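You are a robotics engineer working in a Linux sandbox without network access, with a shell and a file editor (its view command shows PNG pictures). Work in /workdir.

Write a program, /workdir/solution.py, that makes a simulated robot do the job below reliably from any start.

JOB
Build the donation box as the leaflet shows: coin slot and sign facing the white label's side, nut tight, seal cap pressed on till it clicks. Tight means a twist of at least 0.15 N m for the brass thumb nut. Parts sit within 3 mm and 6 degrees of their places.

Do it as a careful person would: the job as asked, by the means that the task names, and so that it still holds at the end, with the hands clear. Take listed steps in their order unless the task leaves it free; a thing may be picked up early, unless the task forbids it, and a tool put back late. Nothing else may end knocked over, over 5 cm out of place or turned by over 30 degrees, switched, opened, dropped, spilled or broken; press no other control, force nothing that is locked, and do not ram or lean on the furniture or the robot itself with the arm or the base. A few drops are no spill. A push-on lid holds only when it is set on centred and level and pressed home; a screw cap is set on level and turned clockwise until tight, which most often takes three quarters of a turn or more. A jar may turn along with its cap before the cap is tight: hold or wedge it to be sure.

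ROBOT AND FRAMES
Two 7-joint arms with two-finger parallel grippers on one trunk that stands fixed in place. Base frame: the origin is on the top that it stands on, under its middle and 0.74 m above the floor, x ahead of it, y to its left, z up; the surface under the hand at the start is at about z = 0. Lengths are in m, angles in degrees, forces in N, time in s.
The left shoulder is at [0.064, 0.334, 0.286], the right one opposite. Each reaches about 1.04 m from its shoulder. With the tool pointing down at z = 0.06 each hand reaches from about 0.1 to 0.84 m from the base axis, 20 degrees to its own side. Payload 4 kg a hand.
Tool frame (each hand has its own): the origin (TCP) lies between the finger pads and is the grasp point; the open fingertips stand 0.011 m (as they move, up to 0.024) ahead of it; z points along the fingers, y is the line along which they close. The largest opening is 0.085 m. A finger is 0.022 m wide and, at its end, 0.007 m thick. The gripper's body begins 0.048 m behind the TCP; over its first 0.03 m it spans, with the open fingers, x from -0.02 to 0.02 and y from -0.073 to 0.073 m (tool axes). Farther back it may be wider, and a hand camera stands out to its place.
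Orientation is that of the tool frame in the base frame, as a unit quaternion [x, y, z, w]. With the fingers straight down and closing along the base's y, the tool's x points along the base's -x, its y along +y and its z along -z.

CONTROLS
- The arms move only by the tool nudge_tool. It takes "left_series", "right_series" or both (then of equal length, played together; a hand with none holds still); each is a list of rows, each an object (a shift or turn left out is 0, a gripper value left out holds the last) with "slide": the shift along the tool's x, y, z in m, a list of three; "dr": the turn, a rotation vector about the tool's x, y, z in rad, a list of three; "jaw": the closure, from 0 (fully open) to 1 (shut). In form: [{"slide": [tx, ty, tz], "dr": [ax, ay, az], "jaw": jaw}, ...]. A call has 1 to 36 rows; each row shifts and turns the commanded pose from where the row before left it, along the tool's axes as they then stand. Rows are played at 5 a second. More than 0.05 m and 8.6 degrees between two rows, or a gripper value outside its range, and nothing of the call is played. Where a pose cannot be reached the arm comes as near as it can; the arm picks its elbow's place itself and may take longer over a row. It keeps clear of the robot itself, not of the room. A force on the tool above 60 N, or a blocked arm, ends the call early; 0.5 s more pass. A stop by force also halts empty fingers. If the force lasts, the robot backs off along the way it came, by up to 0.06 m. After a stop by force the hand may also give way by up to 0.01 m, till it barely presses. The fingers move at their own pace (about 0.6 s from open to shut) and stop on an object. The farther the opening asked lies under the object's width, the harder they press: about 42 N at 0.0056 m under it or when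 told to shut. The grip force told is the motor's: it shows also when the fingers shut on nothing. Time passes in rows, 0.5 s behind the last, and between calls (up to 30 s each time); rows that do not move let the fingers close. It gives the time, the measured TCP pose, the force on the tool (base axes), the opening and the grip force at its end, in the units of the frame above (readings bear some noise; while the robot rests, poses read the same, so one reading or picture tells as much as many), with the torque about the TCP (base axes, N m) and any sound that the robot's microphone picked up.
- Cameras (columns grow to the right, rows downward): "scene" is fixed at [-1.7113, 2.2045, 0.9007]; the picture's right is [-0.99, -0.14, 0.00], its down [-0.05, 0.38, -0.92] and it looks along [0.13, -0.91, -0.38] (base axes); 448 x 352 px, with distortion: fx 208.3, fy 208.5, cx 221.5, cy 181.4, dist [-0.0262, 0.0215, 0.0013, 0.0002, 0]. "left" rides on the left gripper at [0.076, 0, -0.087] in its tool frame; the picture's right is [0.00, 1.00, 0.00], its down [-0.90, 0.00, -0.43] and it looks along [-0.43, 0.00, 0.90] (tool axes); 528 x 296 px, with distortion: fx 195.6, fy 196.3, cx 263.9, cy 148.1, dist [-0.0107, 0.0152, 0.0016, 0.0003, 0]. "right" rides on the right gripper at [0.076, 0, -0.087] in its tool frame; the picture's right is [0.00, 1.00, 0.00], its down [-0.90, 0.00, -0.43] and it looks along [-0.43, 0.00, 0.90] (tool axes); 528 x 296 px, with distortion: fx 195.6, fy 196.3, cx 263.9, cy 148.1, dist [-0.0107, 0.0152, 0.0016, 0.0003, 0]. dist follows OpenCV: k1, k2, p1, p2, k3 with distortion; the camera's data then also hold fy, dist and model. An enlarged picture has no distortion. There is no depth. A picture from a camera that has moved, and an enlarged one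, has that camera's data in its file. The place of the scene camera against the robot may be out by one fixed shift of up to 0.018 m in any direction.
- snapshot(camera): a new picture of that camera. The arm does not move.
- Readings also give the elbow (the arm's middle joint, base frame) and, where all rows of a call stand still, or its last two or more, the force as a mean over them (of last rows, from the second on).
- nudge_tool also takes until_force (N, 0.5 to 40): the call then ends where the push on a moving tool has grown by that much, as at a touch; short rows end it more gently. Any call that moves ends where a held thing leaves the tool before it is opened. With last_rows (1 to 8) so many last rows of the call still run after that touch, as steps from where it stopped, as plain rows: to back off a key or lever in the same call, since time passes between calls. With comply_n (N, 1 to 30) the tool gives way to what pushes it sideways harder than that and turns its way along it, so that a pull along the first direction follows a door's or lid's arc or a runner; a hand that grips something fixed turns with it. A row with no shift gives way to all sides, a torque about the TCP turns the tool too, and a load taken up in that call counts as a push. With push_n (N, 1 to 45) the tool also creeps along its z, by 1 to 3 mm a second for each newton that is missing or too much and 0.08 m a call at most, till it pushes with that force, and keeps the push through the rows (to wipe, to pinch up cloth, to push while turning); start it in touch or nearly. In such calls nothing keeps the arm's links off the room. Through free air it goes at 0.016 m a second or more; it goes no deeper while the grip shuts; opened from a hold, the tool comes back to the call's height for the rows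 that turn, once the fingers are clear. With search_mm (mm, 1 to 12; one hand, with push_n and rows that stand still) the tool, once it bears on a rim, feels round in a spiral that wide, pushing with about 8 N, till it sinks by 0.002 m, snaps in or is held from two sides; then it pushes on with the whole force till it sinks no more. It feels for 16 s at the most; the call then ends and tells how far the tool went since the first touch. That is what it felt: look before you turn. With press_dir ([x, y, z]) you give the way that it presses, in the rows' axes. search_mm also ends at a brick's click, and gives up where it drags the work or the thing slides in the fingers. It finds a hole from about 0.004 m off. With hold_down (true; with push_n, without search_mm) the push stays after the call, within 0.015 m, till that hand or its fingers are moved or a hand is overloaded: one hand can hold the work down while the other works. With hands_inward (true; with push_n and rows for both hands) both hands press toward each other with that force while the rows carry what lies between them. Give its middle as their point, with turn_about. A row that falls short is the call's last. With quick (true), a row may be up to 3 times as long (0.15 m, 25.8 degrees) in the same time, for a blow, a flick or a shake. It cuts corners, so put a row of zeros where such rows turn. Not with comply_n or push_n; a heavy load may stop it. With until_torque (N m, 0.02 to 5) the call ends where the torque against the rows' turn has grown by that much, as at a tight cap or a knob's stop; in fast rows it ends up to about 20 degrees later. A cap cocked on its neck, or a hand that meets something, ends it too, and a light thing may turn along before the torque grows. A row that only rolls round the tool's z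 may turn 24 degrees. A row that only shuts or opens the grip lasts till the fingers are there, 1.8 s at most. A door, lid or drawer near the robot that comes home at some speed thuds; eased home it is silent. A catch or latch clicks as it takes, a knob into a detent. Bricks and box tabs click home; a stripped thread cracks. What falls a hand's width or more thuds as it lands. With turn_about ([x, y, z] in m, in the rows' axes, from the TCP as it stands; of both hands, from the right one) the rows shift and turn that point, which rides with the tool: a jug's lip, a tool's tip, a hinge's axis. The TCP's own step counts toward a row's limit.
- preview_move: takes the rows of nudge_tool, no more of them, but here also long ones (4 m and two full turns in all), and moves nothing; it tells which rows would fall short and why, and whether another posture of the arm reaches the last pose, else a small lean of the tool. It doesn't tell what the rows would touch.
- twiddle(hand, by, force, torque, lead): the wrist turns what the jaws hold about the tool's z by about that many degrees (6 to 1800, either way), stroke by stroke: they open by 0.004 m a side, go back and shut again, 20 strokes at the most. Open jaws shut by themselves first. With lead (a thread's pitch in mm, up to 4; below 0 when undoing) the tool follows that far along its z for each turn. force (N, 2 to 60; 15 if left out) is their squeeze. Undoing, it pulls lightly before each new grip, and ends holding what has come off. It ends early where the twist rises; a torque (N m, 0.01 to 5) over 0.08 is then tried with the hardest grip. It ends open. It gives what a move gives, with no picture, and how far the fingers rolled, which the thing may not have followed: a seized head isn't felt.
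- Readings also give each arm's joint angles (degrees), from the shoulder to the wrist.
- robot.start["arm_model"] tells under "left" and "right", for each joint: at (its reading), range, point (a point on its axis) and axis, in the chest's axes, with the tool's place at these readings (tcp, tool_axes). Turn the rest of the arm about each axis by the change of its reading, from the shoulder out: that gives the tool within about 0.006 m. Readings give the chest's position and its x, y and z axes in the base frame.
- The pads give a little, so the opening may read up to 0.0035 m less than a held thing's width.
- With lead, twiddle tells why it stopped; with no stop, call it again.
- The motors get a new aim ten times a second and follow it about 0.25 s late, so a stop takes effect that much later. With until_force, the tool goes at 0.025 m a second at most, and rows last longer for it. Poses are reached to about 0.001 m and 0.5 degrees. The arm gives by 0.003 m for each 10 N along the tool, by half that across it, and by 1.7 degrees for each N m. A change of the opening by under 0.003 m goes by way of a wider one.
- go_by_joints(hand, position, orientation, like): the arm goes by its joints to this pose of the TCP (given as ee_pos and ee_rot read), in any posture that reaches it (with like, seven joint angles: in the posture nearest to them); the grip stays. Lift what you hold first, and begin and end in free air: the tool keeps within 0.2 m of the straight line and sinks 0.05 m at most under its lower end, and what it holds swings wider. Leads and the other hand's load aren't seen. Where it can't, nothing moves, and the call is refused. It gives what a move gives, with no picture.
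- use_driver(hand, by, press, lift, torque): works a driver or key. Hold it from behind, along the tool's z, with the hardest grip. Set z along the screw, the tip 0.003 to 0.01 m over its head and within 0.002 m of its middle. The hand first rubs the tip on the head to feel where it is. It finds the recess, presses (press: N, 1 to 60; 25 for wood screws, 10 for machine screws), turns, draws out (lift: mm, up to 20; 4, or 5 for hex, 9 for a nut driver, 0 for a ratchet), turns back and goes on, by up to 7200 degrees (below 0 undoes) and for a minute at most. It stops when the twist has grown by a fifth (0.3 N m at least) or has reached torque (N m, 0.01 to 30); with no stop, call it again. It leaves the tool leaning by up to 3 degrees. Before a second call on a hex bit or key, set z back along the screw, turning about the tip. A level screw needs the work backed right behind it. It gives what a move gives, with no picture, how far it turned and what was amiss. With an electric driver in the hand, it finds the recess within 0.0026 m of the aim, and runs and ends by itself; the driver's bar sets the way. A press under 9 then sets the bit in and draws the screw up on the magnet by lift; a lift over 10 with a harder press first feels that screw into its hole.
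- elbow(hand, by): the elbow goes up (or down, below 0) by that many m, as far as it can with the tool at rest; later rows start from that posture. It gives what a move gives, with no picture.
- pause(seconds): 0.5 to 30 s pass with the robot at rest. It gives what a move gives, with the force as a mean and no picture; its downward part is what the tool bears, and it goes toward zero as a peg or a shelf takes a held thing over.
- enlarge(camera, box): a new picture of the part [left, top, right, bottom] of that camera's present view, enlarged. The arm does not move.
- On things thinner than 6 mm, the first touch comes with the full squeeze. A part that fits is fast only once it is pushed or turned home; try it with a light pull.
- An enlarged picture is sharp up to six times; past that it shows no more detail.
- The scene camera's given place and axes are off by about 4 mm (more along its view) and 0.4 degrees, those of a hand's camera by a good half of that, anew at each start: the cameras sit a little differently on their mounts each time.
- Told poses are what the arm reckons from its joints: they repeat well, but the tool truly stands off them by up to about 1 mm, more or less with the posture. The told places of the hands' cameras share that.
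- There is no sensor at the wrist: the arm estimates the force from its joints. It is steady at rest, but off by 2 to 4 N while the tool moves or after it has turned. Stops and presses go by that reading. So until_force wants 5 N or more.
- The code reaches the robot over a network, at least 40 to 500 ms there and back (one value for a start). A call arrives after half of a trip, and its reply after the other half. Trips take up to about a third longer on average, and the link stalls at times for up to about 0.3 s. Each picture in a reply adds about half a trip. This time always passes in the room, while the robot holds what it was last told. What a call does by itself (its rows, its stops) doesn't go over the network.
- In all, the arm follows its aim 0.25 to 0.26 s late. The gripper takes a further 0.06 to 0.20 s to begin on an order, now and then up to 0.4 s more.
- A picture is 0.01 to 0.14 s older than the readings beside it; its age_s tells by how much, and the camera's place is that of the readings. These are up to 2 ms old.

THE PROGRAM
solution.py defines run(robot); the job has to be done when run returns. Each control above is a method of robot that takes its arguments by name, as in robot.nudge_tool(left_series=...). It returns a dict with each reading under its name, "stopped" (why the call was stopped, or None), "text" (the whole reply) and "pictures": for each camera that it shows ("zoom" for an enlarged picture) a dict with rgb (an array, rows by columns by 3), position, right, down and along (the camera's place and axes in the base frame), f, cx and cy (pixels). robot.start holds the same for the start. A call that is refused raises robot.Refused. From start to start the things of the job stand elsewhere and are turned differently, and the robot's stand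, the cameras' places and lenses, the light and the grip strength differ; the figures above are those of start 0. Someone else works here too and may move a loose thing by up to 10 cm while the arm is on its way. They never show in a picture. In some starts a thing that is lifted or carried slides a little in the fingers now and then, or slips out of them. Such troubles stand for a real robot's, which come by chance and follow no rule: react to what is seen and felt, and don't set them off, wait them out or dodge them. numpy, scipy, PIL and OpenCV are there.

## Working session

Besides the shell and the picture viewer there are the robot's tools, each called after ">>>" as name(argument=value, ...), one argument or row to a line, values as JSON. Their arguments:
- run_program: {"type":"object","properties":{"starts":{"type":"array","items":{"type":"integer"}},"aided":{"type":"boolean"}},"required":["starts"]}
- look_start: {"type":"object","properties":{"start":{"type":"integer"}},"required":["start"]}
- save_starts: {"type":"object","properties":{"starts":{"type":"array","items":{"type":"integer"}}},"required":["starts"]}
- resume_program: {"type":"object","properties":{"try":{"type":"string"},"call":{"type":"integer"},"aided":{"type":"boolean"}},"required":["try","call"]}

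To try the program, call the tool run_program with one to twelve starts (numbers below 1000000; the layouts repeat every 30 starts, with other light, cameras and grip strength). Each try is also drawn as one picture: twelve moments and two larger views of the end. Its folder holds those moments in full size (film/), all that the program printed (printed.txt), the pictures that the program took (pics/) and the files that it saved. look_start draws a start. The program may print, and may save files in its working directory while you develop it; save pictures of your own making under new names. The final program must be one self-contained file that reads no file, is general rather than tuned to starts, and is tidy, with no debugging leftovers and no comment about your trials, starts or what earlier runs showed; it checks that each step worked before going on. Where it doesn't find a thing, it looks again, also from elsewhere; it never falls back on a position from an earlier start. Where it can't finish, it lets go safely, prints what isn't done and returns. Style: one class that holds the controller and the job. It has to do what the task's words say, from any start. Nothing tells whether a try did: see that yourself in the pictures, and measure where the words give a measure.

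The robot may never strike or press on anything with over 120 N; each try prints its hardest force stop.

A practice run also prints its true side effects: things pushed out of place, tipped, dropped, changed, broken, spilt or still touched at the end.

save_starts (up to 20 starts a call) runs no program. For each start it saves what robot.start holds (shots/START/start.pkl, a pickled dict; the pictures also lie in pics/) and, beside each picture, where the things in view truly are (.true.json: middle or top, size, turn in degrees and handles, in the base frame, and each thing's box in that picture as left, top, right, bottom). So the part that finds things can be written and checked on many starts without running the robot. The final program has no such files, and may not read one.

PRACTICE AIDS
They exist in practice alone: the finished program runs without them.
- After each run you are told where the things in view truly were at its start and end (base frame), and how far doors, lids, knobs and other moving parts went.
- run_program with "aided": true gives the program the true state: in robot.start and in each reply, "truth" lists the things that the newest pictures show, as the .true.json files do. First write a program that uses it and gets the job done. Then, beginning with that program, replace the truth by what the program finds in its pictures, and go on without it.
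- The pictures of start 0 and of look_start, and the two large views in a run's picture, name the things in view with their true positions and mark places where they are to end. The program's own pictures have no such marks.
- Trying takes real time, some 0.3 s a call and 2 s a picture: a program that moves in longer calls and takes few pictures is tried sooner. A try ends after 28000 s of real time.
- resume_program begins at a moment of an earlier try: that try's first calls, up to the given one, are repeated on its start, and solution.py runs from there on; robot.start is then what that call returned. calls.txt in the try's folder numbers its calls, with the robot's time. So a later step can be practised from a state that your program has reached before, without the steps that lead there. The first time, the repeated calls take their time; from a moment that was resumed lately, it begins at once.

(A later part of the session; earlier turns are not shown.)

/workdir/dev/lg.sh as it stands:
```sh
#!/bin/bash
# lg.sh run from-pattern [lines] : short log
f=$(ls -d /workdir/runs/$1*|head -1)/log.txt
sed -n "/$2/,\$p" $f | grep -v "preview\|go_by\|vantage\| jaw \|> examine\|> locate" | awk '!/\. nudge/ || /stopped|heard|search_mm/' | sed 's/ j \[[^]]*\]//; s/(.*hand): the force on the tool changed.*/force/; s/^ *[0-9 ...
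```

```bash
cd /workdir; W=200 dev/lg.sh 029_start13 "> tighten" 90
```

```text
#182 > tighten
#190 rate base+case+lid+nut e0.51 c0.92 m0.36 s0.8 =1.08 at[299,61,97] t0.0 ERR[-0.9,1.4,0.7] y0.4 t0.0
#201 nut [([0.3,0.06,0.096],-90.0),([0.3,0.06,0.167],173.0)] M 0.08
#209 nut [([0.3,0.061,0.097],-90.0),([0.3,0.061,0.166],-73.0)] M -0.01
#216 nut [([0.299,0.061,0.097],-91.0),([0.299,0.062,0.166],46.0)] M 0.05
#224 nut [([0.3,0.062,0.096],-98.0),([0.3,0.062,0.164],166.0)] M 0.07
#232 nut [([0.3,0.062,0.096],-98.0),([0.3,0.062,0.163],-74.0)] M 0.09
#240 nut [([0.3,0.062,0.096],-98.0),([0.3,0.062,0.162],46.0)] M 0.09
#247 nut [([0.3,0.062,0.096],-98.0),([0.3,0.062,0.162],166.0)] M 0.04
#253 nut [([0.299,0.062,0.096],-99.0),([0.299,0.062,0.161],-74.0)] M 0.16
#260 nut [([0.299,0.061,0.097],-100.0),([0.299,0.062,0.16],46.0)] M 0.03
#267 . twidd r 0 {'by': 120} [297.2,61.2,188.2] F [-0,-1,1] fingers rolled: 12.0 strokes: 2 stopped: the twist at the wrist rose to the torque asked for
#271 > accept nut
#271 rate base+case+lid+nut e0.31 c0.90 m0.34 s0.9 =0.87 BAD at[296,60,97] t0.0 ERR[-3,-0.8,0.7] y6.4 t0.0
#271 !! accept the box is not where it was
#271 > regain 1
#282 rate base+case+lid+nut e0.36 c0.89 m0.22 s1.2 =0.87 at[300,60,97] t0.0 ERR[1,-0.7,0.7] y8.8 t0.0
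#284 > tighten
#292 rate base+case+lid+nut e0.29 c0.91 m0.30 s0.8 =0.83 BAD at[299,60,97] t0.0 ERR[0.2,-1.3,0.7] y7.2 t0.0
#292 !! tighten the box is not where it was
#292 > regain 2
#303 rate base+case+lid+nut e0.60 c0.99 m0.47 s1.2 =1.24 at[298,61,97] t0.0 ERR[-0.6,0.3,0.7] y0.9 t0.0
#305 > tighten
#312 rate base+case+lid+nut e0.47 c0.98 m0.46 s0.9 =1.09 at[298,61,97] t0.0 ERR[-1.2,0.1,0.7] y0.6 t0.0
#323 nut [([0.299,0.061,0.096],-100.0),([0.299,0.061,0.16],24.0)] M -0.06
#330 nut [([0.299,0.061,0.096],-100.0),([0.299,0.061,0.16],23.0)] M 0.16
#336 nut [([0.299,0.061,0.096],-102.0),([0.299,0.061,0.16],21.0)] M 0.14
#342 nut [([0.298,0.062,0.096],-103.0),([0.298,0.062,0.16],20.0)] M 0.12
#348 nut [([0.299,0.062,0.096],-103.0),([0.299,0.062,0.16],19.0)] M 0.12
#356 nut [([0.303,0.069,0.098],-115.0),([0.304,0.067,0.162],6.0)] M 0.02
#362 . nudge l 11 [301.1,67.4,188.1] F [2,3,-1] stopped in row 10 (left hand): the held thing left the tool; the commanded pose is now the measured one
#363 nut [([0.321,0.04,0.096],-164.0),([0.321,0.04,0.16],-48.0)] M 0.2
#371 !! tighten the fingers did not get hold of the nut
#371 > regain 3
#384 rate base+case+lid+nut e0.22 c0.34 m-0.41 s1.2 =0.26 BAD at[296,62,97] t0.0 ERR[-25.9,21.6,0.7] y63.9 t0.0
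#392 search base 2 36 e0.59 c0.92 m0.43 s1.2 =1.18 at[321,41,96] t0.8 ERR[-0.6,1.2,-0.5] y0.5 t0.8 | 0.74(180) 0.72(90) 0.69(90) 0.46(149) 0.43(43) 2s
#394 > tighten
#401 rate base+case+lid+nut e0.51 c0.98 m0.43 s0.9 =1.13 at[322,40,97] t0.0 ERR[-0.3,0.4,0.7] y0.7 t0.0
#411 nut [([0.322,0.04,0.096],-165.0),([0.322,0.04,0.16],-49.0)] M -0.04
#419 nut [([0.322,0.04,0.096],-165.0),([0.322,0.04,0.16],-49.0)] M 0.02
#426 nut [([0.325,0.042,0.097],-170.0),([0.325,0.042,0.161],-54.0)] M 0.05
#432 nut [([0.328,0.042,0.096],-175.0),([0.328,0.042,0.16],-59.0)] M -0.08
#438 nut [([0.327,0.042,0.096],-176.0),([0.327,0.042,0.16],-60.0)] M -0.08
#444 nut [([0.327,0.043,0.096],-177.0),([0.327,0.043,0.16],-61.0)] M -0.1
#451 nut [([0.337,0.051,0.099],163.0),([0.336,0.048,0.162],-81.0)] M 0.01
#458 . nudge l 11 [335.3,47.1,191] F [4,3,1] stopped in row 1 (left hand): the held thing left the tool; the commanded pose is now the measured one
#459 nut [([0.318,0.049,0.108],176.0),([0.312,0.036,0.17],-67.0)] M 0.07
#465 nut [([0.31,0.062,0.107],129.0),([0.317,0.072,0.169],-23.0)] M 0.09
#472 . twidd l 0 {'by': 120} [337.8,31,185.9] F [5,-1,-1] fingers rolled: 0.0 strokes: 0 stopped: the grip shut on nothing
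#478 . twidd l 0 {'by': 120} [338.7,29.3,190.7] F [2,-3,2] fingers rolled: 0.0 strokes: 0 stopped: the jaws are shut,and hold nothing
#484 . twidd l 0 {'by': 120} [338,27.6,190.9] F [1,-0,0] fingers rolled: 0.0 strokes: 0 stopped: the jaws are shut,and hold nothing
#490 . twidd l 0 {'by': 120} [337.2,26.3,190.8] F [2,-0,1] fingers rolled: 0.0 strokes: 0 stopped: the jaws are shut,and hold nothing
#496 . twidd l 0 {'by': 120} [336.5,24.7,190.8] F [1,-1,-1] fingers rolled: 0.0 strokes: 0 stopped: the jaws are shut,and hold nothing
#502 . twidd l 0 {'by': 120} [335.1,23.2,190.8] F [0,-1,-0] fingers rolled: 0.0 strokes: 0 stopped: the jaws are shut,and hold nothing
#508 . twidd l 0 {'by': 120} [334.5,22.1,190.6] F [1,-1,0] fingers rolled: 0.0 strokes: 0 stopped: the jaws are shut,and hold nothing
#514 . twidd l 0 {'by': 120} [333.5,20.7,190.9] F [-0,1,0] fingers rolled: 0.0 strokes: 0 stopped: the jaws are shut,and hold nothing
#519 . twidd l 0 {'by': 120} [332.8,19.5,190.8] F [1,-1,-0] fingers rolled: 0.0 strokes: 0 stopped: the jaws are shut,and hold nothing
#525 . twidd l 0 {'by': 120} [331.4,17.9,190.8] F [1,-0,-0] fingers rolled: 0.0 strokes: 0 stopped: the jaws are shut,and hold nothing
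#532 . twidd l 0 {'by': 120} [330,16.9,190.9] F [1,0,-1] fingers rolled: 0.0 strokes: 0 stopped: the jaws are shut,and hold nothing
#536 > accept nut
#536 rate base+case+lid+nut e0.20 c0.60 m-0.38 s0.8 =0.39 BAD at[322,41,97] t0.0 ERR[8.1,10.8,0.7] y80.0 t0.0
#536 !! accept the box is not where it was
#536 > regain 4
#548 rate base+case+lid+nut e0.28 c0.59 m-0.18 s1.3 =0.52 BAD at[319,40,97] t0.0 ERR[5.2,9.7,0.7] y78.8 t0.0
#556 search base 2 36 e0.55 c0.91 m0.32 s1.2 =1.10 at[315,29,93] t0.2 ERR[0.8,-1,-2.5] y-0.7 t0.2 | 0.78(180) 0.74(90) 0.67(90) 0.46(52) 0.43(137) 2s
#558 > tighten
#566 rate base+case+lid+nut e0.51 c0.92 m0.45 s0.8 =1.11 at[316,29,97] t0.0 ERR[1.7,-1.5,0.7] y-0.1 t0.0
#576 nut [([0.314,0.031,0.096],115.0),([0.314,0.031,0.16],-122.0)] M 0.07
#583 nut [([0.316,0.03,0.096],111.0),([0.316,0.03,0.16],-127.0)] M 0.13
#590 nut [([0.316,0.03,0.096],109.0),([0.316,0.03,0.16],-128.0)] M 0.14
#596 nut [([0.312,0.033,0.097],104.0),([0.313,0.033,0.161],-134.0)] M 0.21
#604 nut [([0.321,0.031,0.097],88.0),([0.32,0.031,0.161],-150.0)] M 0.06
#610 . nudge r 11 [326.9,35.5,193.5] F [7,-6,2] stopped in row 8 (right hand): the held thing left the tool; the commanded pose is now the measured one
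#611 nut [([0.322,0.018,0.101],73.0),([0.316,0.02,0.164],-165.0)] M 0.19
#616 !! tighten the right hand was held up
#616 > regain 5
#627 rate base+case+lid+nut e0.21 c0.48 m-0.33 s1.2 =0.35 BAD at[315,27,97] t0.0 ERR[-15.8,10.9,0.7] y42.7 t0.0
#633 search base 2 36 e0.61 c0.97 m0.35 s1.2 =1.20 at[331,15,94] t0.2 ERR[0.1,-1.4,-2.1] y-0.2 t0.2 | 0.77(90) 0.76(180) 0.71(90) 0.57(45) 0.48(47) 3s
#635 > tighten
#642 rate base+case+lid+nut e0.50 c0.97 m0.46 s0.9 =1.13 at[331,15,97] t0.0 ERR[-0.2,-0.9,0.8] y-0.0 t0.0
#654 nut [([0.331,0.016,0.096],73.0),([0.331,0.016,0.16],-165.0)] M -0.24
#661 nut [([0.331,0.016,0.096],73.0),([0.331,0.016,0.16],-166.0)] M -0.29
#669 nut [([0.337,0.021,0.097],61.0),([0.337,0.019,0.161],-177.0)] M -0.06
#675 nut [([0.336,0.011,0.099],43.0),([0.333,0.014,0.163],164.0)] M -0.07
#681 . nudge l 11 [331.9,16.2,190.5] F [-7,-1,-3] stopped in row 11 (left hand): the held thing left the tool; the commanded pose is now the measured one
#682 nut [([0.332,0.043,0.099],-13.0),([0.335,0.043,0.162],105.0)] M 0.11
#690 !! tighten the fingers did not get hold of the nut
#690 > regain 6
#701 rate base+case+lid+nut e0.24 c0.41 m-0.17 s1.2 =0.39 BAD at[332,17,97] t0.0 ERR[4.2,-26.2,0.8] y87.3 t0.0
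#707 search base 2 36 e0.57 c0.96 m0.46 s1.2 =1.19 at[325,42,95] t0.2 ERR[-3.1,-1.2,-1.1] y-0.1 t0.2 | 0.79(90) 0.77(180) 0.70(90) 0.39(54) 0.31(133) 3s
```

```bash
cd /workdir && for s in 18 5 0; do echo == $s; W=200 dev/lg.sh 029_start$s "> tighten" 200 | sed '/> add/,$d'; done
```

```text
== 18
#197 > tighten
#204 rate base+case+lid+nut e0.53 c0.96 m0.40 s0.9 =1.13 at[300,-91,97] t0.0 ERR[-0.4,-1.4,0.7] y0.8 t0.0
#213 nut [([0.3,-0.09,0.096],-90.0),([0.3,-0.09,0.167],-105.0)] M 0.01
#221 nut [([0.301,-0.09,0.096],-90.0),([0.301,-0.09,0.166],16.0)] M -0.13
#227 nut [([0.301,-0.09,0.096],-90.0),([0.301,-0.09,0.165],136.0)] M -0.21
#234 nut [([0.3,-0.09,0.096],-90.0),([0.301,-0.09,0.164],-104.0)] M -0.27
#242 nut [([0.3,-0.09,0.096],-90.0),([0.3,-0.09,0.163],16.0)] M -0.06
#249 nut [([0.3,-0.09,0.096],-90.0),([0.3,-0.09,0.162],136.0)] M -0.04
#255 nut [([0.3,-0.09,0.096],-91.0),([0.3,-0.09,0.162],-104.0)] M -0.19
#263 nut [([0.3,-0.09,0.096],-91.0),([0.3,-0.09,0.161],16.0)] M -0.16
#270 nut [([0.3,-0.09,0.096],-91.0),([0.3,-0.09,0.16],136.0)] M -0.19
#276 . twidd l 0 {'by': 120} [300.1,-89.9,188] F [-2,-1,1] fingers rolled: 12.0 strokes: 2 stopped: the twist at the wrist rose to the torque asked for
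#280 > accept nut
#280 rate base+case+lid+nut e0.49 c0.97 m0.45 s0.9 =1.11 at[300,-92,97] t0.0 ERR[0,-2,0.7] y0.7 t0.0
#280 rate nut e0.71 c0.97 m0.00 s1.8 =1.19 at[300,-90,161] t0.9 ERR[0,-0.5,1] y-0.3 t0.9
#280 rate nut e0.70 c0.97 m0.00 s1.8 =1.19 at[300,-90,161] t0.9 ERR[0.1,-0.5,1.2] y-0.3 t0.9
== 5
#218 > tighten
#226 rate base+case+lid+nut e0.51 c0.93 m0.38 s0.8 =1.09 at[298,-40,97] t0.0 ERR[0.3,1.3,0.7] y-1.1 t0.0
#238 nut [([0.298,-0.041,0.096],-92.0),([0.298,-0.041,0.167],-78.0)] M -0.56
#244 nut [([0.297,-0.041,0.096],-93.0),([0.297,-0.04,0.166],42.0)] M -0.43
#252 nut [([0.297,-0.041,0.096],-93.0),([0.297,-0.041,0.165],162.0)] M -0.41
#259 nut [([0.296,-0.041,0.096],-93.0),([0.296,-0.041,0.164],-78.0)] M -0.46
#267 nut [([0.296,-0.041,0.096],-93.0),([0.296,-0.041,0.164],42.0)] M -0.35
#275 nut [([0.296,-0.041,0.097],-93.0),([0.296,-0.04,0.163],162.0)] M -0.37
#281 nut [([0.296,-0.04,0.097],-94.0),([0.296,-0.04,0.162],-78.0)] M -0.42
#289 nut [([0.296,-0.04,0.096],-94.0),([0.296,-0.04,0.161],42.0)] M -0.31
#297 nut [([0.296,-0.04,0.096],-95.0),([0.296,-0.04,0.16],162.0)] M -0.37
#303 . twidd r 0 {'by': 120} [295.8,-40.7,188.3] F [-1,0,1] fingers rolled: 21.0 strokes: 2 stopped: the twist at the wrist rose to the torque asked for
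#307 > accept nut
#307 rate base+case+lid+nut e0.52 c0.94 m0.40 s0.9 =1.11 at[297,-40,97] t0.0 ERR[0.7,0.4,0.7] y-1.4 t0.0
#307 rate nut e0.69 c0.96 m0.00 s1.8 =1.17 at[296,-40,161] t1.3 ERR[0.5,0,0.7] y-0.4 t1.3
#307 rate nut e0.70 c0.96 m0.00 s1.8 =1.18 at[296,-40,161] t1.3 ERR[0.4,0.1,0.9] y-0.4 t1.3
== 0
#238 > tighten
#245 rate base+case+lid+nut e0.59 c0.91 m0.36 s0.9 =1.16 at[336,-135,97] t0.0 ERR[1.5,0.4,0.7] y0.6 t0.0
#255 nut [([0.335,-0.135,0.096],24.0),([0.335,-0.135,0.167],-172.0)] M -0.02
#261 nut [([0.333,-0.134,0.097],22.0),([0.334,-0.134,0.166],-51.0)] M 0.0
#268 nut [([0.333,-0.134,0.096],22.0),([0.333,-0.134,0.165],69.0)] M -0.19
#274 nut [([0.332,-0.134,0.096],21.0),([0.332,-0.134,0.164],-171.0)] M -0.15
#282 nut [([0.331,-0.134,0.096],21.0),([0.331,-0.134,0.163],-50.0)] M -0.05
#289 nut [([0.331,-0.134,0.096],21.0),([0.331,-0.134,0.162],70.0)] M -0.01
#295 nut [([0.331,-0.135,0.096],20.0),([0.331,-0.134,0.162],-170.0)] M -0.09
#303 nut [([0.331,-0.135,0.096],20.0),([0.331,-0.135,0.161],-50.0)] M -0.08
#309 nut [([0.33,-0.135,0.096],20.0),([0.33,-0.135,0.16],70.0)] M -0.07
#314 . twidd r 0 {'by': 120} [330.2,-134.6,188.3] F [1,-1,-1] fingers rolled: 22.0 strokes: 2 stopped: the twist at the wrist rose to the torque asked for
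#318 > accept nut
#318 rate base+case+lid+nut e0.55 c0.89 m0.40 s0.9 =1.12 at[333,-136,97] t0.0 ERR[2.7,-0.6,0.7] y0.1 t0.0
#318 rate nut e0.67 c0.84 m0.00 s1.8 =1.08 at[333,-135,161] t1.9 ERR[2.8,-0.3,0.6] y0.1 t1.9
#318 rate nut e0.67 c0.81 m0.00 s1.8 =1.08 at[333,-135,162] t1.4 ERR[2.6,0.2,1.6] y0.1 t1.4
```

```bash
cd /workdir && W=190 dev/lg.sh 029_start18 "> add case" 48; echo; W=190 dev/lg.sh 029_start0 "> place_base" 50
```

```text
#53 > add case
#59 search case 2 30 e0.52 c0.70 m0.00 s2.0 =0.87 at[355,43,61] t0.1 ERR[0.2,0.9,-1.1] y-0.1 t0.1 | 0.63(88) 0.60(87) 0.58(89) 0.55(45) 0.54(98) 1s
#59 > pick case
#62 approach left True lean 30.0 grip [12,-39,108] [-0.5,0,-0.87]
#62 > close_in left case
#63 rate case e0.57 c0.70 m0.00 s0.9 =0.92 at[355,43,61] t0.4 ERR[-0.1,0.9,-0.9] y-0.1 t0.4
#68 > insert
#72 > line_up 180
#74 rate base e0.77 c0.99 m0.00 s0.7 =1.26 at[300,-89,97] t0.0 ERR[-0.2,0.7,0.8] y-0.1 t0.0
#74 rate case e0.47 c0.70 m0.00 s1.8 =0.82 at[299,-94,269] t0.3 ERR[0.2,-0.1,1.8] y-0.4 t0.3
#74 in hand [-2,-0.7,2.2] [-0.3,-0,-0.1]
#74 off seat 182.9
#74 !! line_up the case has slid too far in the fingers
#74 > regain 1
#82 rate base e0.69 c0.87 m0.39 s2.0 =1.24 at[299,-92,97] t0.0 ERR[-0.5,-1.7,0.7] y-0.2 t0.0
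#84 > add case
#84 > hand_over
#87 rate case e0.53 c0.70 m0.00 s0.9 =0.88 at[445,-156,116] t15.3 ERR[-0.4,1.3,-0.9] y-0.6 t0.3
#87 in hand [-0.3,-0.8,0.1] [-0.4,0.1,0.1]
#90 approach right True lean 19.0 grip [12,-39,108] [-0.5,-0,-0.87]
#90 > close_in right case 2 1.5
#91 rate case e0.59 c0.70 m0.00 s0.9 =0.94 at[445,-157,116] t14.9 ERR[-0.4,-0.4,-0.5] y0.5 t-0.1
#101 > insert
#105 > line_up 180
#107 rate base e0.76 c0.99 m0.00 s0.7 =1.25 at[300,-90,97] t0.0 ERR[-0.4,0.5,0.7] y0.2 t0.0
#107 rate case e0.52 c0.70 m0.00 s1.9 =0.87 at[299,-92,266] t0.2 ERR[-0.5,0.1,0.4] y-0.3 t0.2
#107 in hand [-1.2,-1,0.2] [-0.4,0.1,0.1]
#107 off seat 180.5
#110 height 24.2
#110 > line_up 24
#112 rate base e0.65 c0.99 m0.00 s0.5 =1.08 at[299,-91,97] t0.0 ERR[-1.4,-0.8,0.7] y-0.2 t0.0
#112 rate case e0.49 c0.70 m0.00 s1.4 =0.84 at[300,-91,111] t0.3 ERR[-0.4,-0.7,0.9] y0.2 t0.3
#112 in hand [-1.4,-0.9,0.9] [-0.1,0.2,0.1]
#112 off seat 24.9
#116 . nudge r 3 {'until_force': 8} [312.1,-129.5,139.3] F [-0,-1,-0] stopped in row 3 force
#116 height 1.1
#118 rate base e0.70 c0.98 m0.00 s0.4 =0.89 at[299,-90,97] t0.0 ERR[-0.6,-0.3,0.8] y-0.1 t0.0
#118 rate case e0.56 c0.70 m0.00 s1.1 =0.91 at[300,-91,86] t0.4 ERR[0.1,-0.6,0.3] y-0.7 t0.4
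#118 in hand [-0.2,0.1,0.2] [0.3,-0.1,-0.3]
#118 off seat 0.7
#118 > release
#122 > accept case
#122 rate base e0.76 c0.98 m0.00 s0.4 =1.07 at[299,-90,97] t0.0 ERR[-1.2,-0.4,0.8] y-0.1 t0.0
#122 rate case e0.52 c0.70 m0.00 s1.2 =0.87 at[299,-90,86] t0.4 ERR[-0.7,0.2,-0.1] y-0.7 t0.4
#122 rate case e0.53 c0.70 m0.00 s1.2 =0.88 at[299,-90,86] t0.4 ERR[-0.7,0.2,-0.1] y-0.7 t0.4
#126 > add lid
#132 search lid 2 72 e0.73 c1.00 m0.46 s2.0 =1.36 at[202,-268,17] t6.8 ERR[0.6,-0.8,0.2] y-0.2 t-0.2 | 0.93(180) 0.93(180) 0.93(179) 0.84(178) 0.68(90) 1s
#132 > pick lid

#44 > place_base
#50 search base 2 36 e0.77 c1.00 m0.44 s2.0 =1.40 at[175,-91,93] t3.3 ERR[-0.5,-0.7,-0.4] y-0.4 t0.3 | 1.26(180) 1.26(90) 1.16(90) 0.76(145) 0.76(54) 2s
#50 > pick base
#55 approach left True lean 3.0 grip [0,-0,150] [-0,0,-1]
#55 > close_in left base
#56 rate base e0.16 c0.30 m0.00 s1.0 =0.31 BAD at[177,-92,92] t3.2 ERR[72.8,38.7,3.3] y0.7 t3.2
#56 !! close_in the base is not where it was
#56 > regain 1
#59 > place_base
#65 search base 2 36 e0.33 c0.81 m0.33 s2.0 =0.83 BAD at[135,-121,90] t7.4 ERR[30.7,10.2,1] y10.7 t7.4 | 0.83(76) 0.73(174) 0.72(102) 0.72(30) 0.69(92) 1s
#65 search base 2 2000 e0.48 c0.89 m0.00 s2.0 =0.92 at[129,-130,97] t15.9 ERR[24.5,1,8.2] y89.8 t15.9 | 0.89(89) 0.85(91) 0.80(179) 0.68(122) 0.62(77) 2s
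#68 search base 3 36 e0.43 c0.85 m0.45 s3.0 =0.99 at[123,-123,90] t1.1 ERR[18.6,7.8,0.6] y90.7 t1.1 | 0.99(90) 0.87(90) 0.84(180) 0.72(43) 0.71(35) 2s
#68 search base 3 2000 e0.47 c0.88 m0.00 s3.0 =0.91 at[126,-122,93] t16.2 ERR[22.5,9.5,4.4] y-88.7 t16.2 | 0.81(91) 0.72(180) 0.72(92) 0.61(67) 0.59(164) 3s
#71 search base 4 36 e0.42 c0.88 m0.47 s4.0 =1.00 at[124,-124,91] t1.4 ERR[19.6,6.8,2] y90.9 t1.4 | 0.98(90) 0.85(90) 0.84(179) 0.72(55) 0.68(34) 3s
#71 search base 4 2000 e0.53 c0.93 m0.35 s4.0 =1.10 at[115,-132,96] t7.1 ERR[10.6,-1,6.7] y0.6 t7.1 | 0.87(97) 0.79(178) 0.77(67) 0.73(91) 0.62(40) 7s
#71 > pick base
#76 approach left True lean 7.0 grip [0,-0,150] [-0,0,-1]
#76 > close_in left base
#77 rate base e0.51 c0.98 m0.00 s1.0 =1.00 at[112,-131,96] t7.2 ERR[8.1,0.2,6.9] y0.9 t7.2
#81 . nudge l 7 {'until_force': 8} [121,-127.8,175] F [-2,1,-0] stopped in row 6 force
#83 !! close_in the fingers did not get hold of the base
#83 > regain 2
#86 > place_base
#92 search base 2 36 e0.73 c0.99 m0.43 s2.0 =1.35 at[103,-132,88] t0.6 ERR[-1.2,-1,-0.9] y0.5 t0.6 | 1.21(180) 1.20(90) 1.14(90) 0.76(56) 0.75(145) 1s
#92 > pick base
#97 approach left True lean 20.0 grip [7,4,149] [-0.3,-0.17,-0.94]
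#97 > close_in left base
#98 rate base e0.80 c1.00 m0.00 s1.0 =1.30 at[102,-129,89] t0.4 ERR[-1.8,1.6,0] y0.4 t0.4
#103 > put_down
#106 . nudge l 4 {'until_force': 8} [339.8,-127.8,160.3] F [0,-0,-9] stopped in row 3 force
#106 > release
#114 search base 2 36 e0.71 c1.00 m0.46 s2.0 =1.35 at[333,-135,97] t0.1 ERR[-0.6,-0.3,1.3] y0.5 t0.1 | 1.16(180) 1.16(90) 1.12(90) 0.78(117) 0.78(118) 1s
#119 > add case
#125 search case 2 30 e0.48 c0.70 m0.00 s2.0 =0.83 at[354,43,61] t0.2 ERR[-1,0.9,-1.1] y-0.2 t0.2 | 0.60(87) 0.58(47) 0.57(90) 0.55(85) 0.51(96) 1s
#125 search case 2 2000 e0.48 c0.70 m0.00 s2.0 =0.83 at[354,43,61] t179.8 ERR[-0.9,0.9,-0.9] y-0.2 t179.8 | 0.57(65) 0.56(72) 0.56(69) 0.56(39) 0.54(70) 3s
#125 > pick case
#128 approach left True lean 30.0 grip [-12,-39,108] [0.5,-0,-0.87]
#128 > close_in left case
#129 rate case e0.52 c0.70 m0.00 s0.9 =0.87 at[353,42,61] t0.2 ERR[-1.6,0.1,-1.3] y0.1 t0.2
#135 > insert
#139 > line_up 180
#141 rate base e0.70 c0.99 m0.00 s0.7 =1.19 at[333,-134,97] t0.0 ERR[-1,0.8,0.7] y0.3 t0.0
#141 rate case e0.48 c0.70 m0.00 s1.7 =0.83 at[331,-135,260] t0.2 ERR[-1.7,1.7,-0.1] y-0.2 t0.2
#141 in hand [0.5,-0.8,-5.5] [0.1,-0.1,0.2]
#141 off seat 173.9
#145 rate base e0.73 c0.99 m0.00 s0.7 =1.23 at[333,-134,97] t0.0 ERR[-1.2,0.8,0.8] y0.3 t0.0
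#145 rate case e0.48 c0.70 m0.00 s1.7 =0.83 at[333,-133,265] t0.5 ERR[-2.2,1.6,-0.8] y0.7 t0.5
#145 in hand [-0.3,-0.8,-6] [0.2,0.4,0.4]
#145 off seat 179.2
#147 height 24.8
```

```bash
cd /workdir && W=190 dev/lg.sh 029_start5 "> add nut" 50 | sed '/> tighten/,$d'; grep -h "rate base" runs/02[5-9]*/log.txt | sed 's/.*rate //' | awk '{y=$(NF-1); sub("y","",y); y=(y<0?-y:y); print $1, (y>2.5?"wrong":"right"), $2}' | sort | awk '{k=$1" "$2; a[k]=a[k]" "substr($3,4)} END{for(k in a) print k, a[k]}' | sort | cut -c1-260; grep -h " jaw " runs/029_start{0,5,13,18}/log.txt | awk '$NF>5{print FILENAME,$NF}' | sort -n | uniq -c | sort -k2 -n | awk '{printf "%s ",$2}'
```

```text
#142 > add nut
#148 search nut 2 50 e0.70 c0.98 m0.00 s2.0 =1.19 at[167,124,14] t178.2 ERR[-0,-0.2,1.2] y0.0 t-1.8 | 0.95(178) 0.91(94) 0.87(111) 0.81(109) 0.74(107) 1s
#148 > pick nut
#153 approach right True lean 2.0 grip [0,-0,-14] [0,0,1]
#153 > close_in right nut
#154 rate nut e0.59 c0.98 m0.00 s1.0 =1.08 at[169,124,15] t179.1 ERR[1.7,0.4,1.7] y0.5 t-0.9
#158 > hand_over
#160 . nudge r 36 [223.2,101.7,151.2] F [-0,-1,-1] stopped in row 11 (right hand): the held thing left the tool; the commanded pose is now the measured one
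#161 !! hand_over the nut has left the fingers
#161 > regain 1
#171 rate base+case+lid e0.53 c0.96 m0.47 s1.2 =1.15 at[298,-40,97] t0.0 ERR[-0.1,1.2,0.8] y-0.4 t0.0
#173 > add nut
#182 search nut 3 50 e0.86 c0.95 m0.00 s3.0 =1.33 at[151,125,11] t71.3 ERR[-1.8,0.2,-0.7] y-0.1 t0.3 | 1.01(46) 0.97(53) 0.97(112) 0.95(127) 0.92(96) 2s
#188 search nut 2 50 e0.77 c0.97 m0.00 s2.0 =1.25 at[151,126,11] t70.3 ERR[-2.1,0.7,-0.8] y0.4 t-0.7 | 0.94(102) 0.93(67) 0.88(109) 0.87(143) 0.87(107) 1s
#188 > pick nut
#191 approach left True lean 50.0 grip [-8,0,39] [0.34,-0,-0.94]
#191 > close_in left nut
#192 rate nut e0.79 c0.97 m0.00 s1.0 =1.28 at[152,128,11] t69.6 ERR[-0.8,2.6,-0.6] y-0.0 t-1.4
#197 > insert
#201 > line_up 55
#203 rate base+case+lid e0.53 c0.97 m0.39 s0.7 =1.13 at[297,-40,97] t0.0 ERR[-0.7,0.6,0.7] y-1.0 t0.0
#203 rate nut e0.73 c0.98 m0.00 s1.8 =1.22 at[299,-40,225] t0.6 ERR[-0.9,0.1,0.6] y-0.4 t0.6
#203 in hand [0.6,-0.1,3.1] [-0,0.5,0]
#203 off seat 57.6
#207 . nudge l 6 {'until_force': 8} [288.3,-40.9,190.9] F [-0,0,3] stopped in row 6 force
#207 height 1.5
#209 rate base+case+lid e0.52 c0.96 m0.42 s0.7 =1.13 at[297,-40,97] t0.0 ERR[-0.6,0.7,0.7] y-1.0 t0.0
#209 rate nut e0.68 c0.97 m0.00 s1.7 =1.16 at[297,-41,167] t2.1 ERR[-0.9,-0.1,-0.1] y0.0 t2.1
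#209 in hand [-0.1,0.1,1.5] [-0.2,2.5,0]
#209 off seat 2.1
#209 > release
#213 > accept nut
#213 rate base+case+lid e0.51 c0.96 m0.40 s0.7 =1.11 at[297,-41,97] t0.0 ERR[-1,0.4,0.7] y-1.1 t0.0
#213 rate nut e0.66 c0.98 m0.00 s2.0 =1.15 at[297,-42,168] t1.9 ERR[-0.9,-0.8,1.4] y0.1 t1.9
#213 rate nut e0.68 c0.98 m0.00 s1.9 =1.17 at[297,-42,169] t1.7 ERR[-0.8,-0.8,1.6] y-0.5 t1.7
base right  16 51 56 57 59 60 60 63 63 64 65 66 67 67 68 68 69 69 69 70 70 70 70 70 71 71 71 71 72 73 73 74 74 74 75 75 75 76 76 76 77 80
base+case right  47 47 50 50 50 50 50 51 51 52 53 53 53 54 56 57 58 58 59 59 59 60 60 62 62 64 64 64 64 64 65 71
base+case wrong  19
base+case+lid right  44 48 49 51 51 51 52 52 52 53 53 53 55 56 57 59 60 60 61 62 63 63 64 64
base+case+lid+nut right  22 42 46 47 47 49 49 49 50 50 51 51 51 51 52 52 53 55 55 55 55 56 56 56 56 56 57 59 59 59 59 59 59 60 62 62 62 63 63 64 64 65 65
base+case+lid+nut wrong  20 20 21 21 22 22 24 24 25 25 26 28 29 31 36
base+case+lid+nut+cap right  56 57 57 57 59 60 60 60 60 61 62 62 64 64 68 68
- - - - - - - - - - - - - - - - - - - - - - - - - - - - - - - - - - - - - - - - - - - - - - - - - - - - - - - - - - - - - - - - - - - 
```

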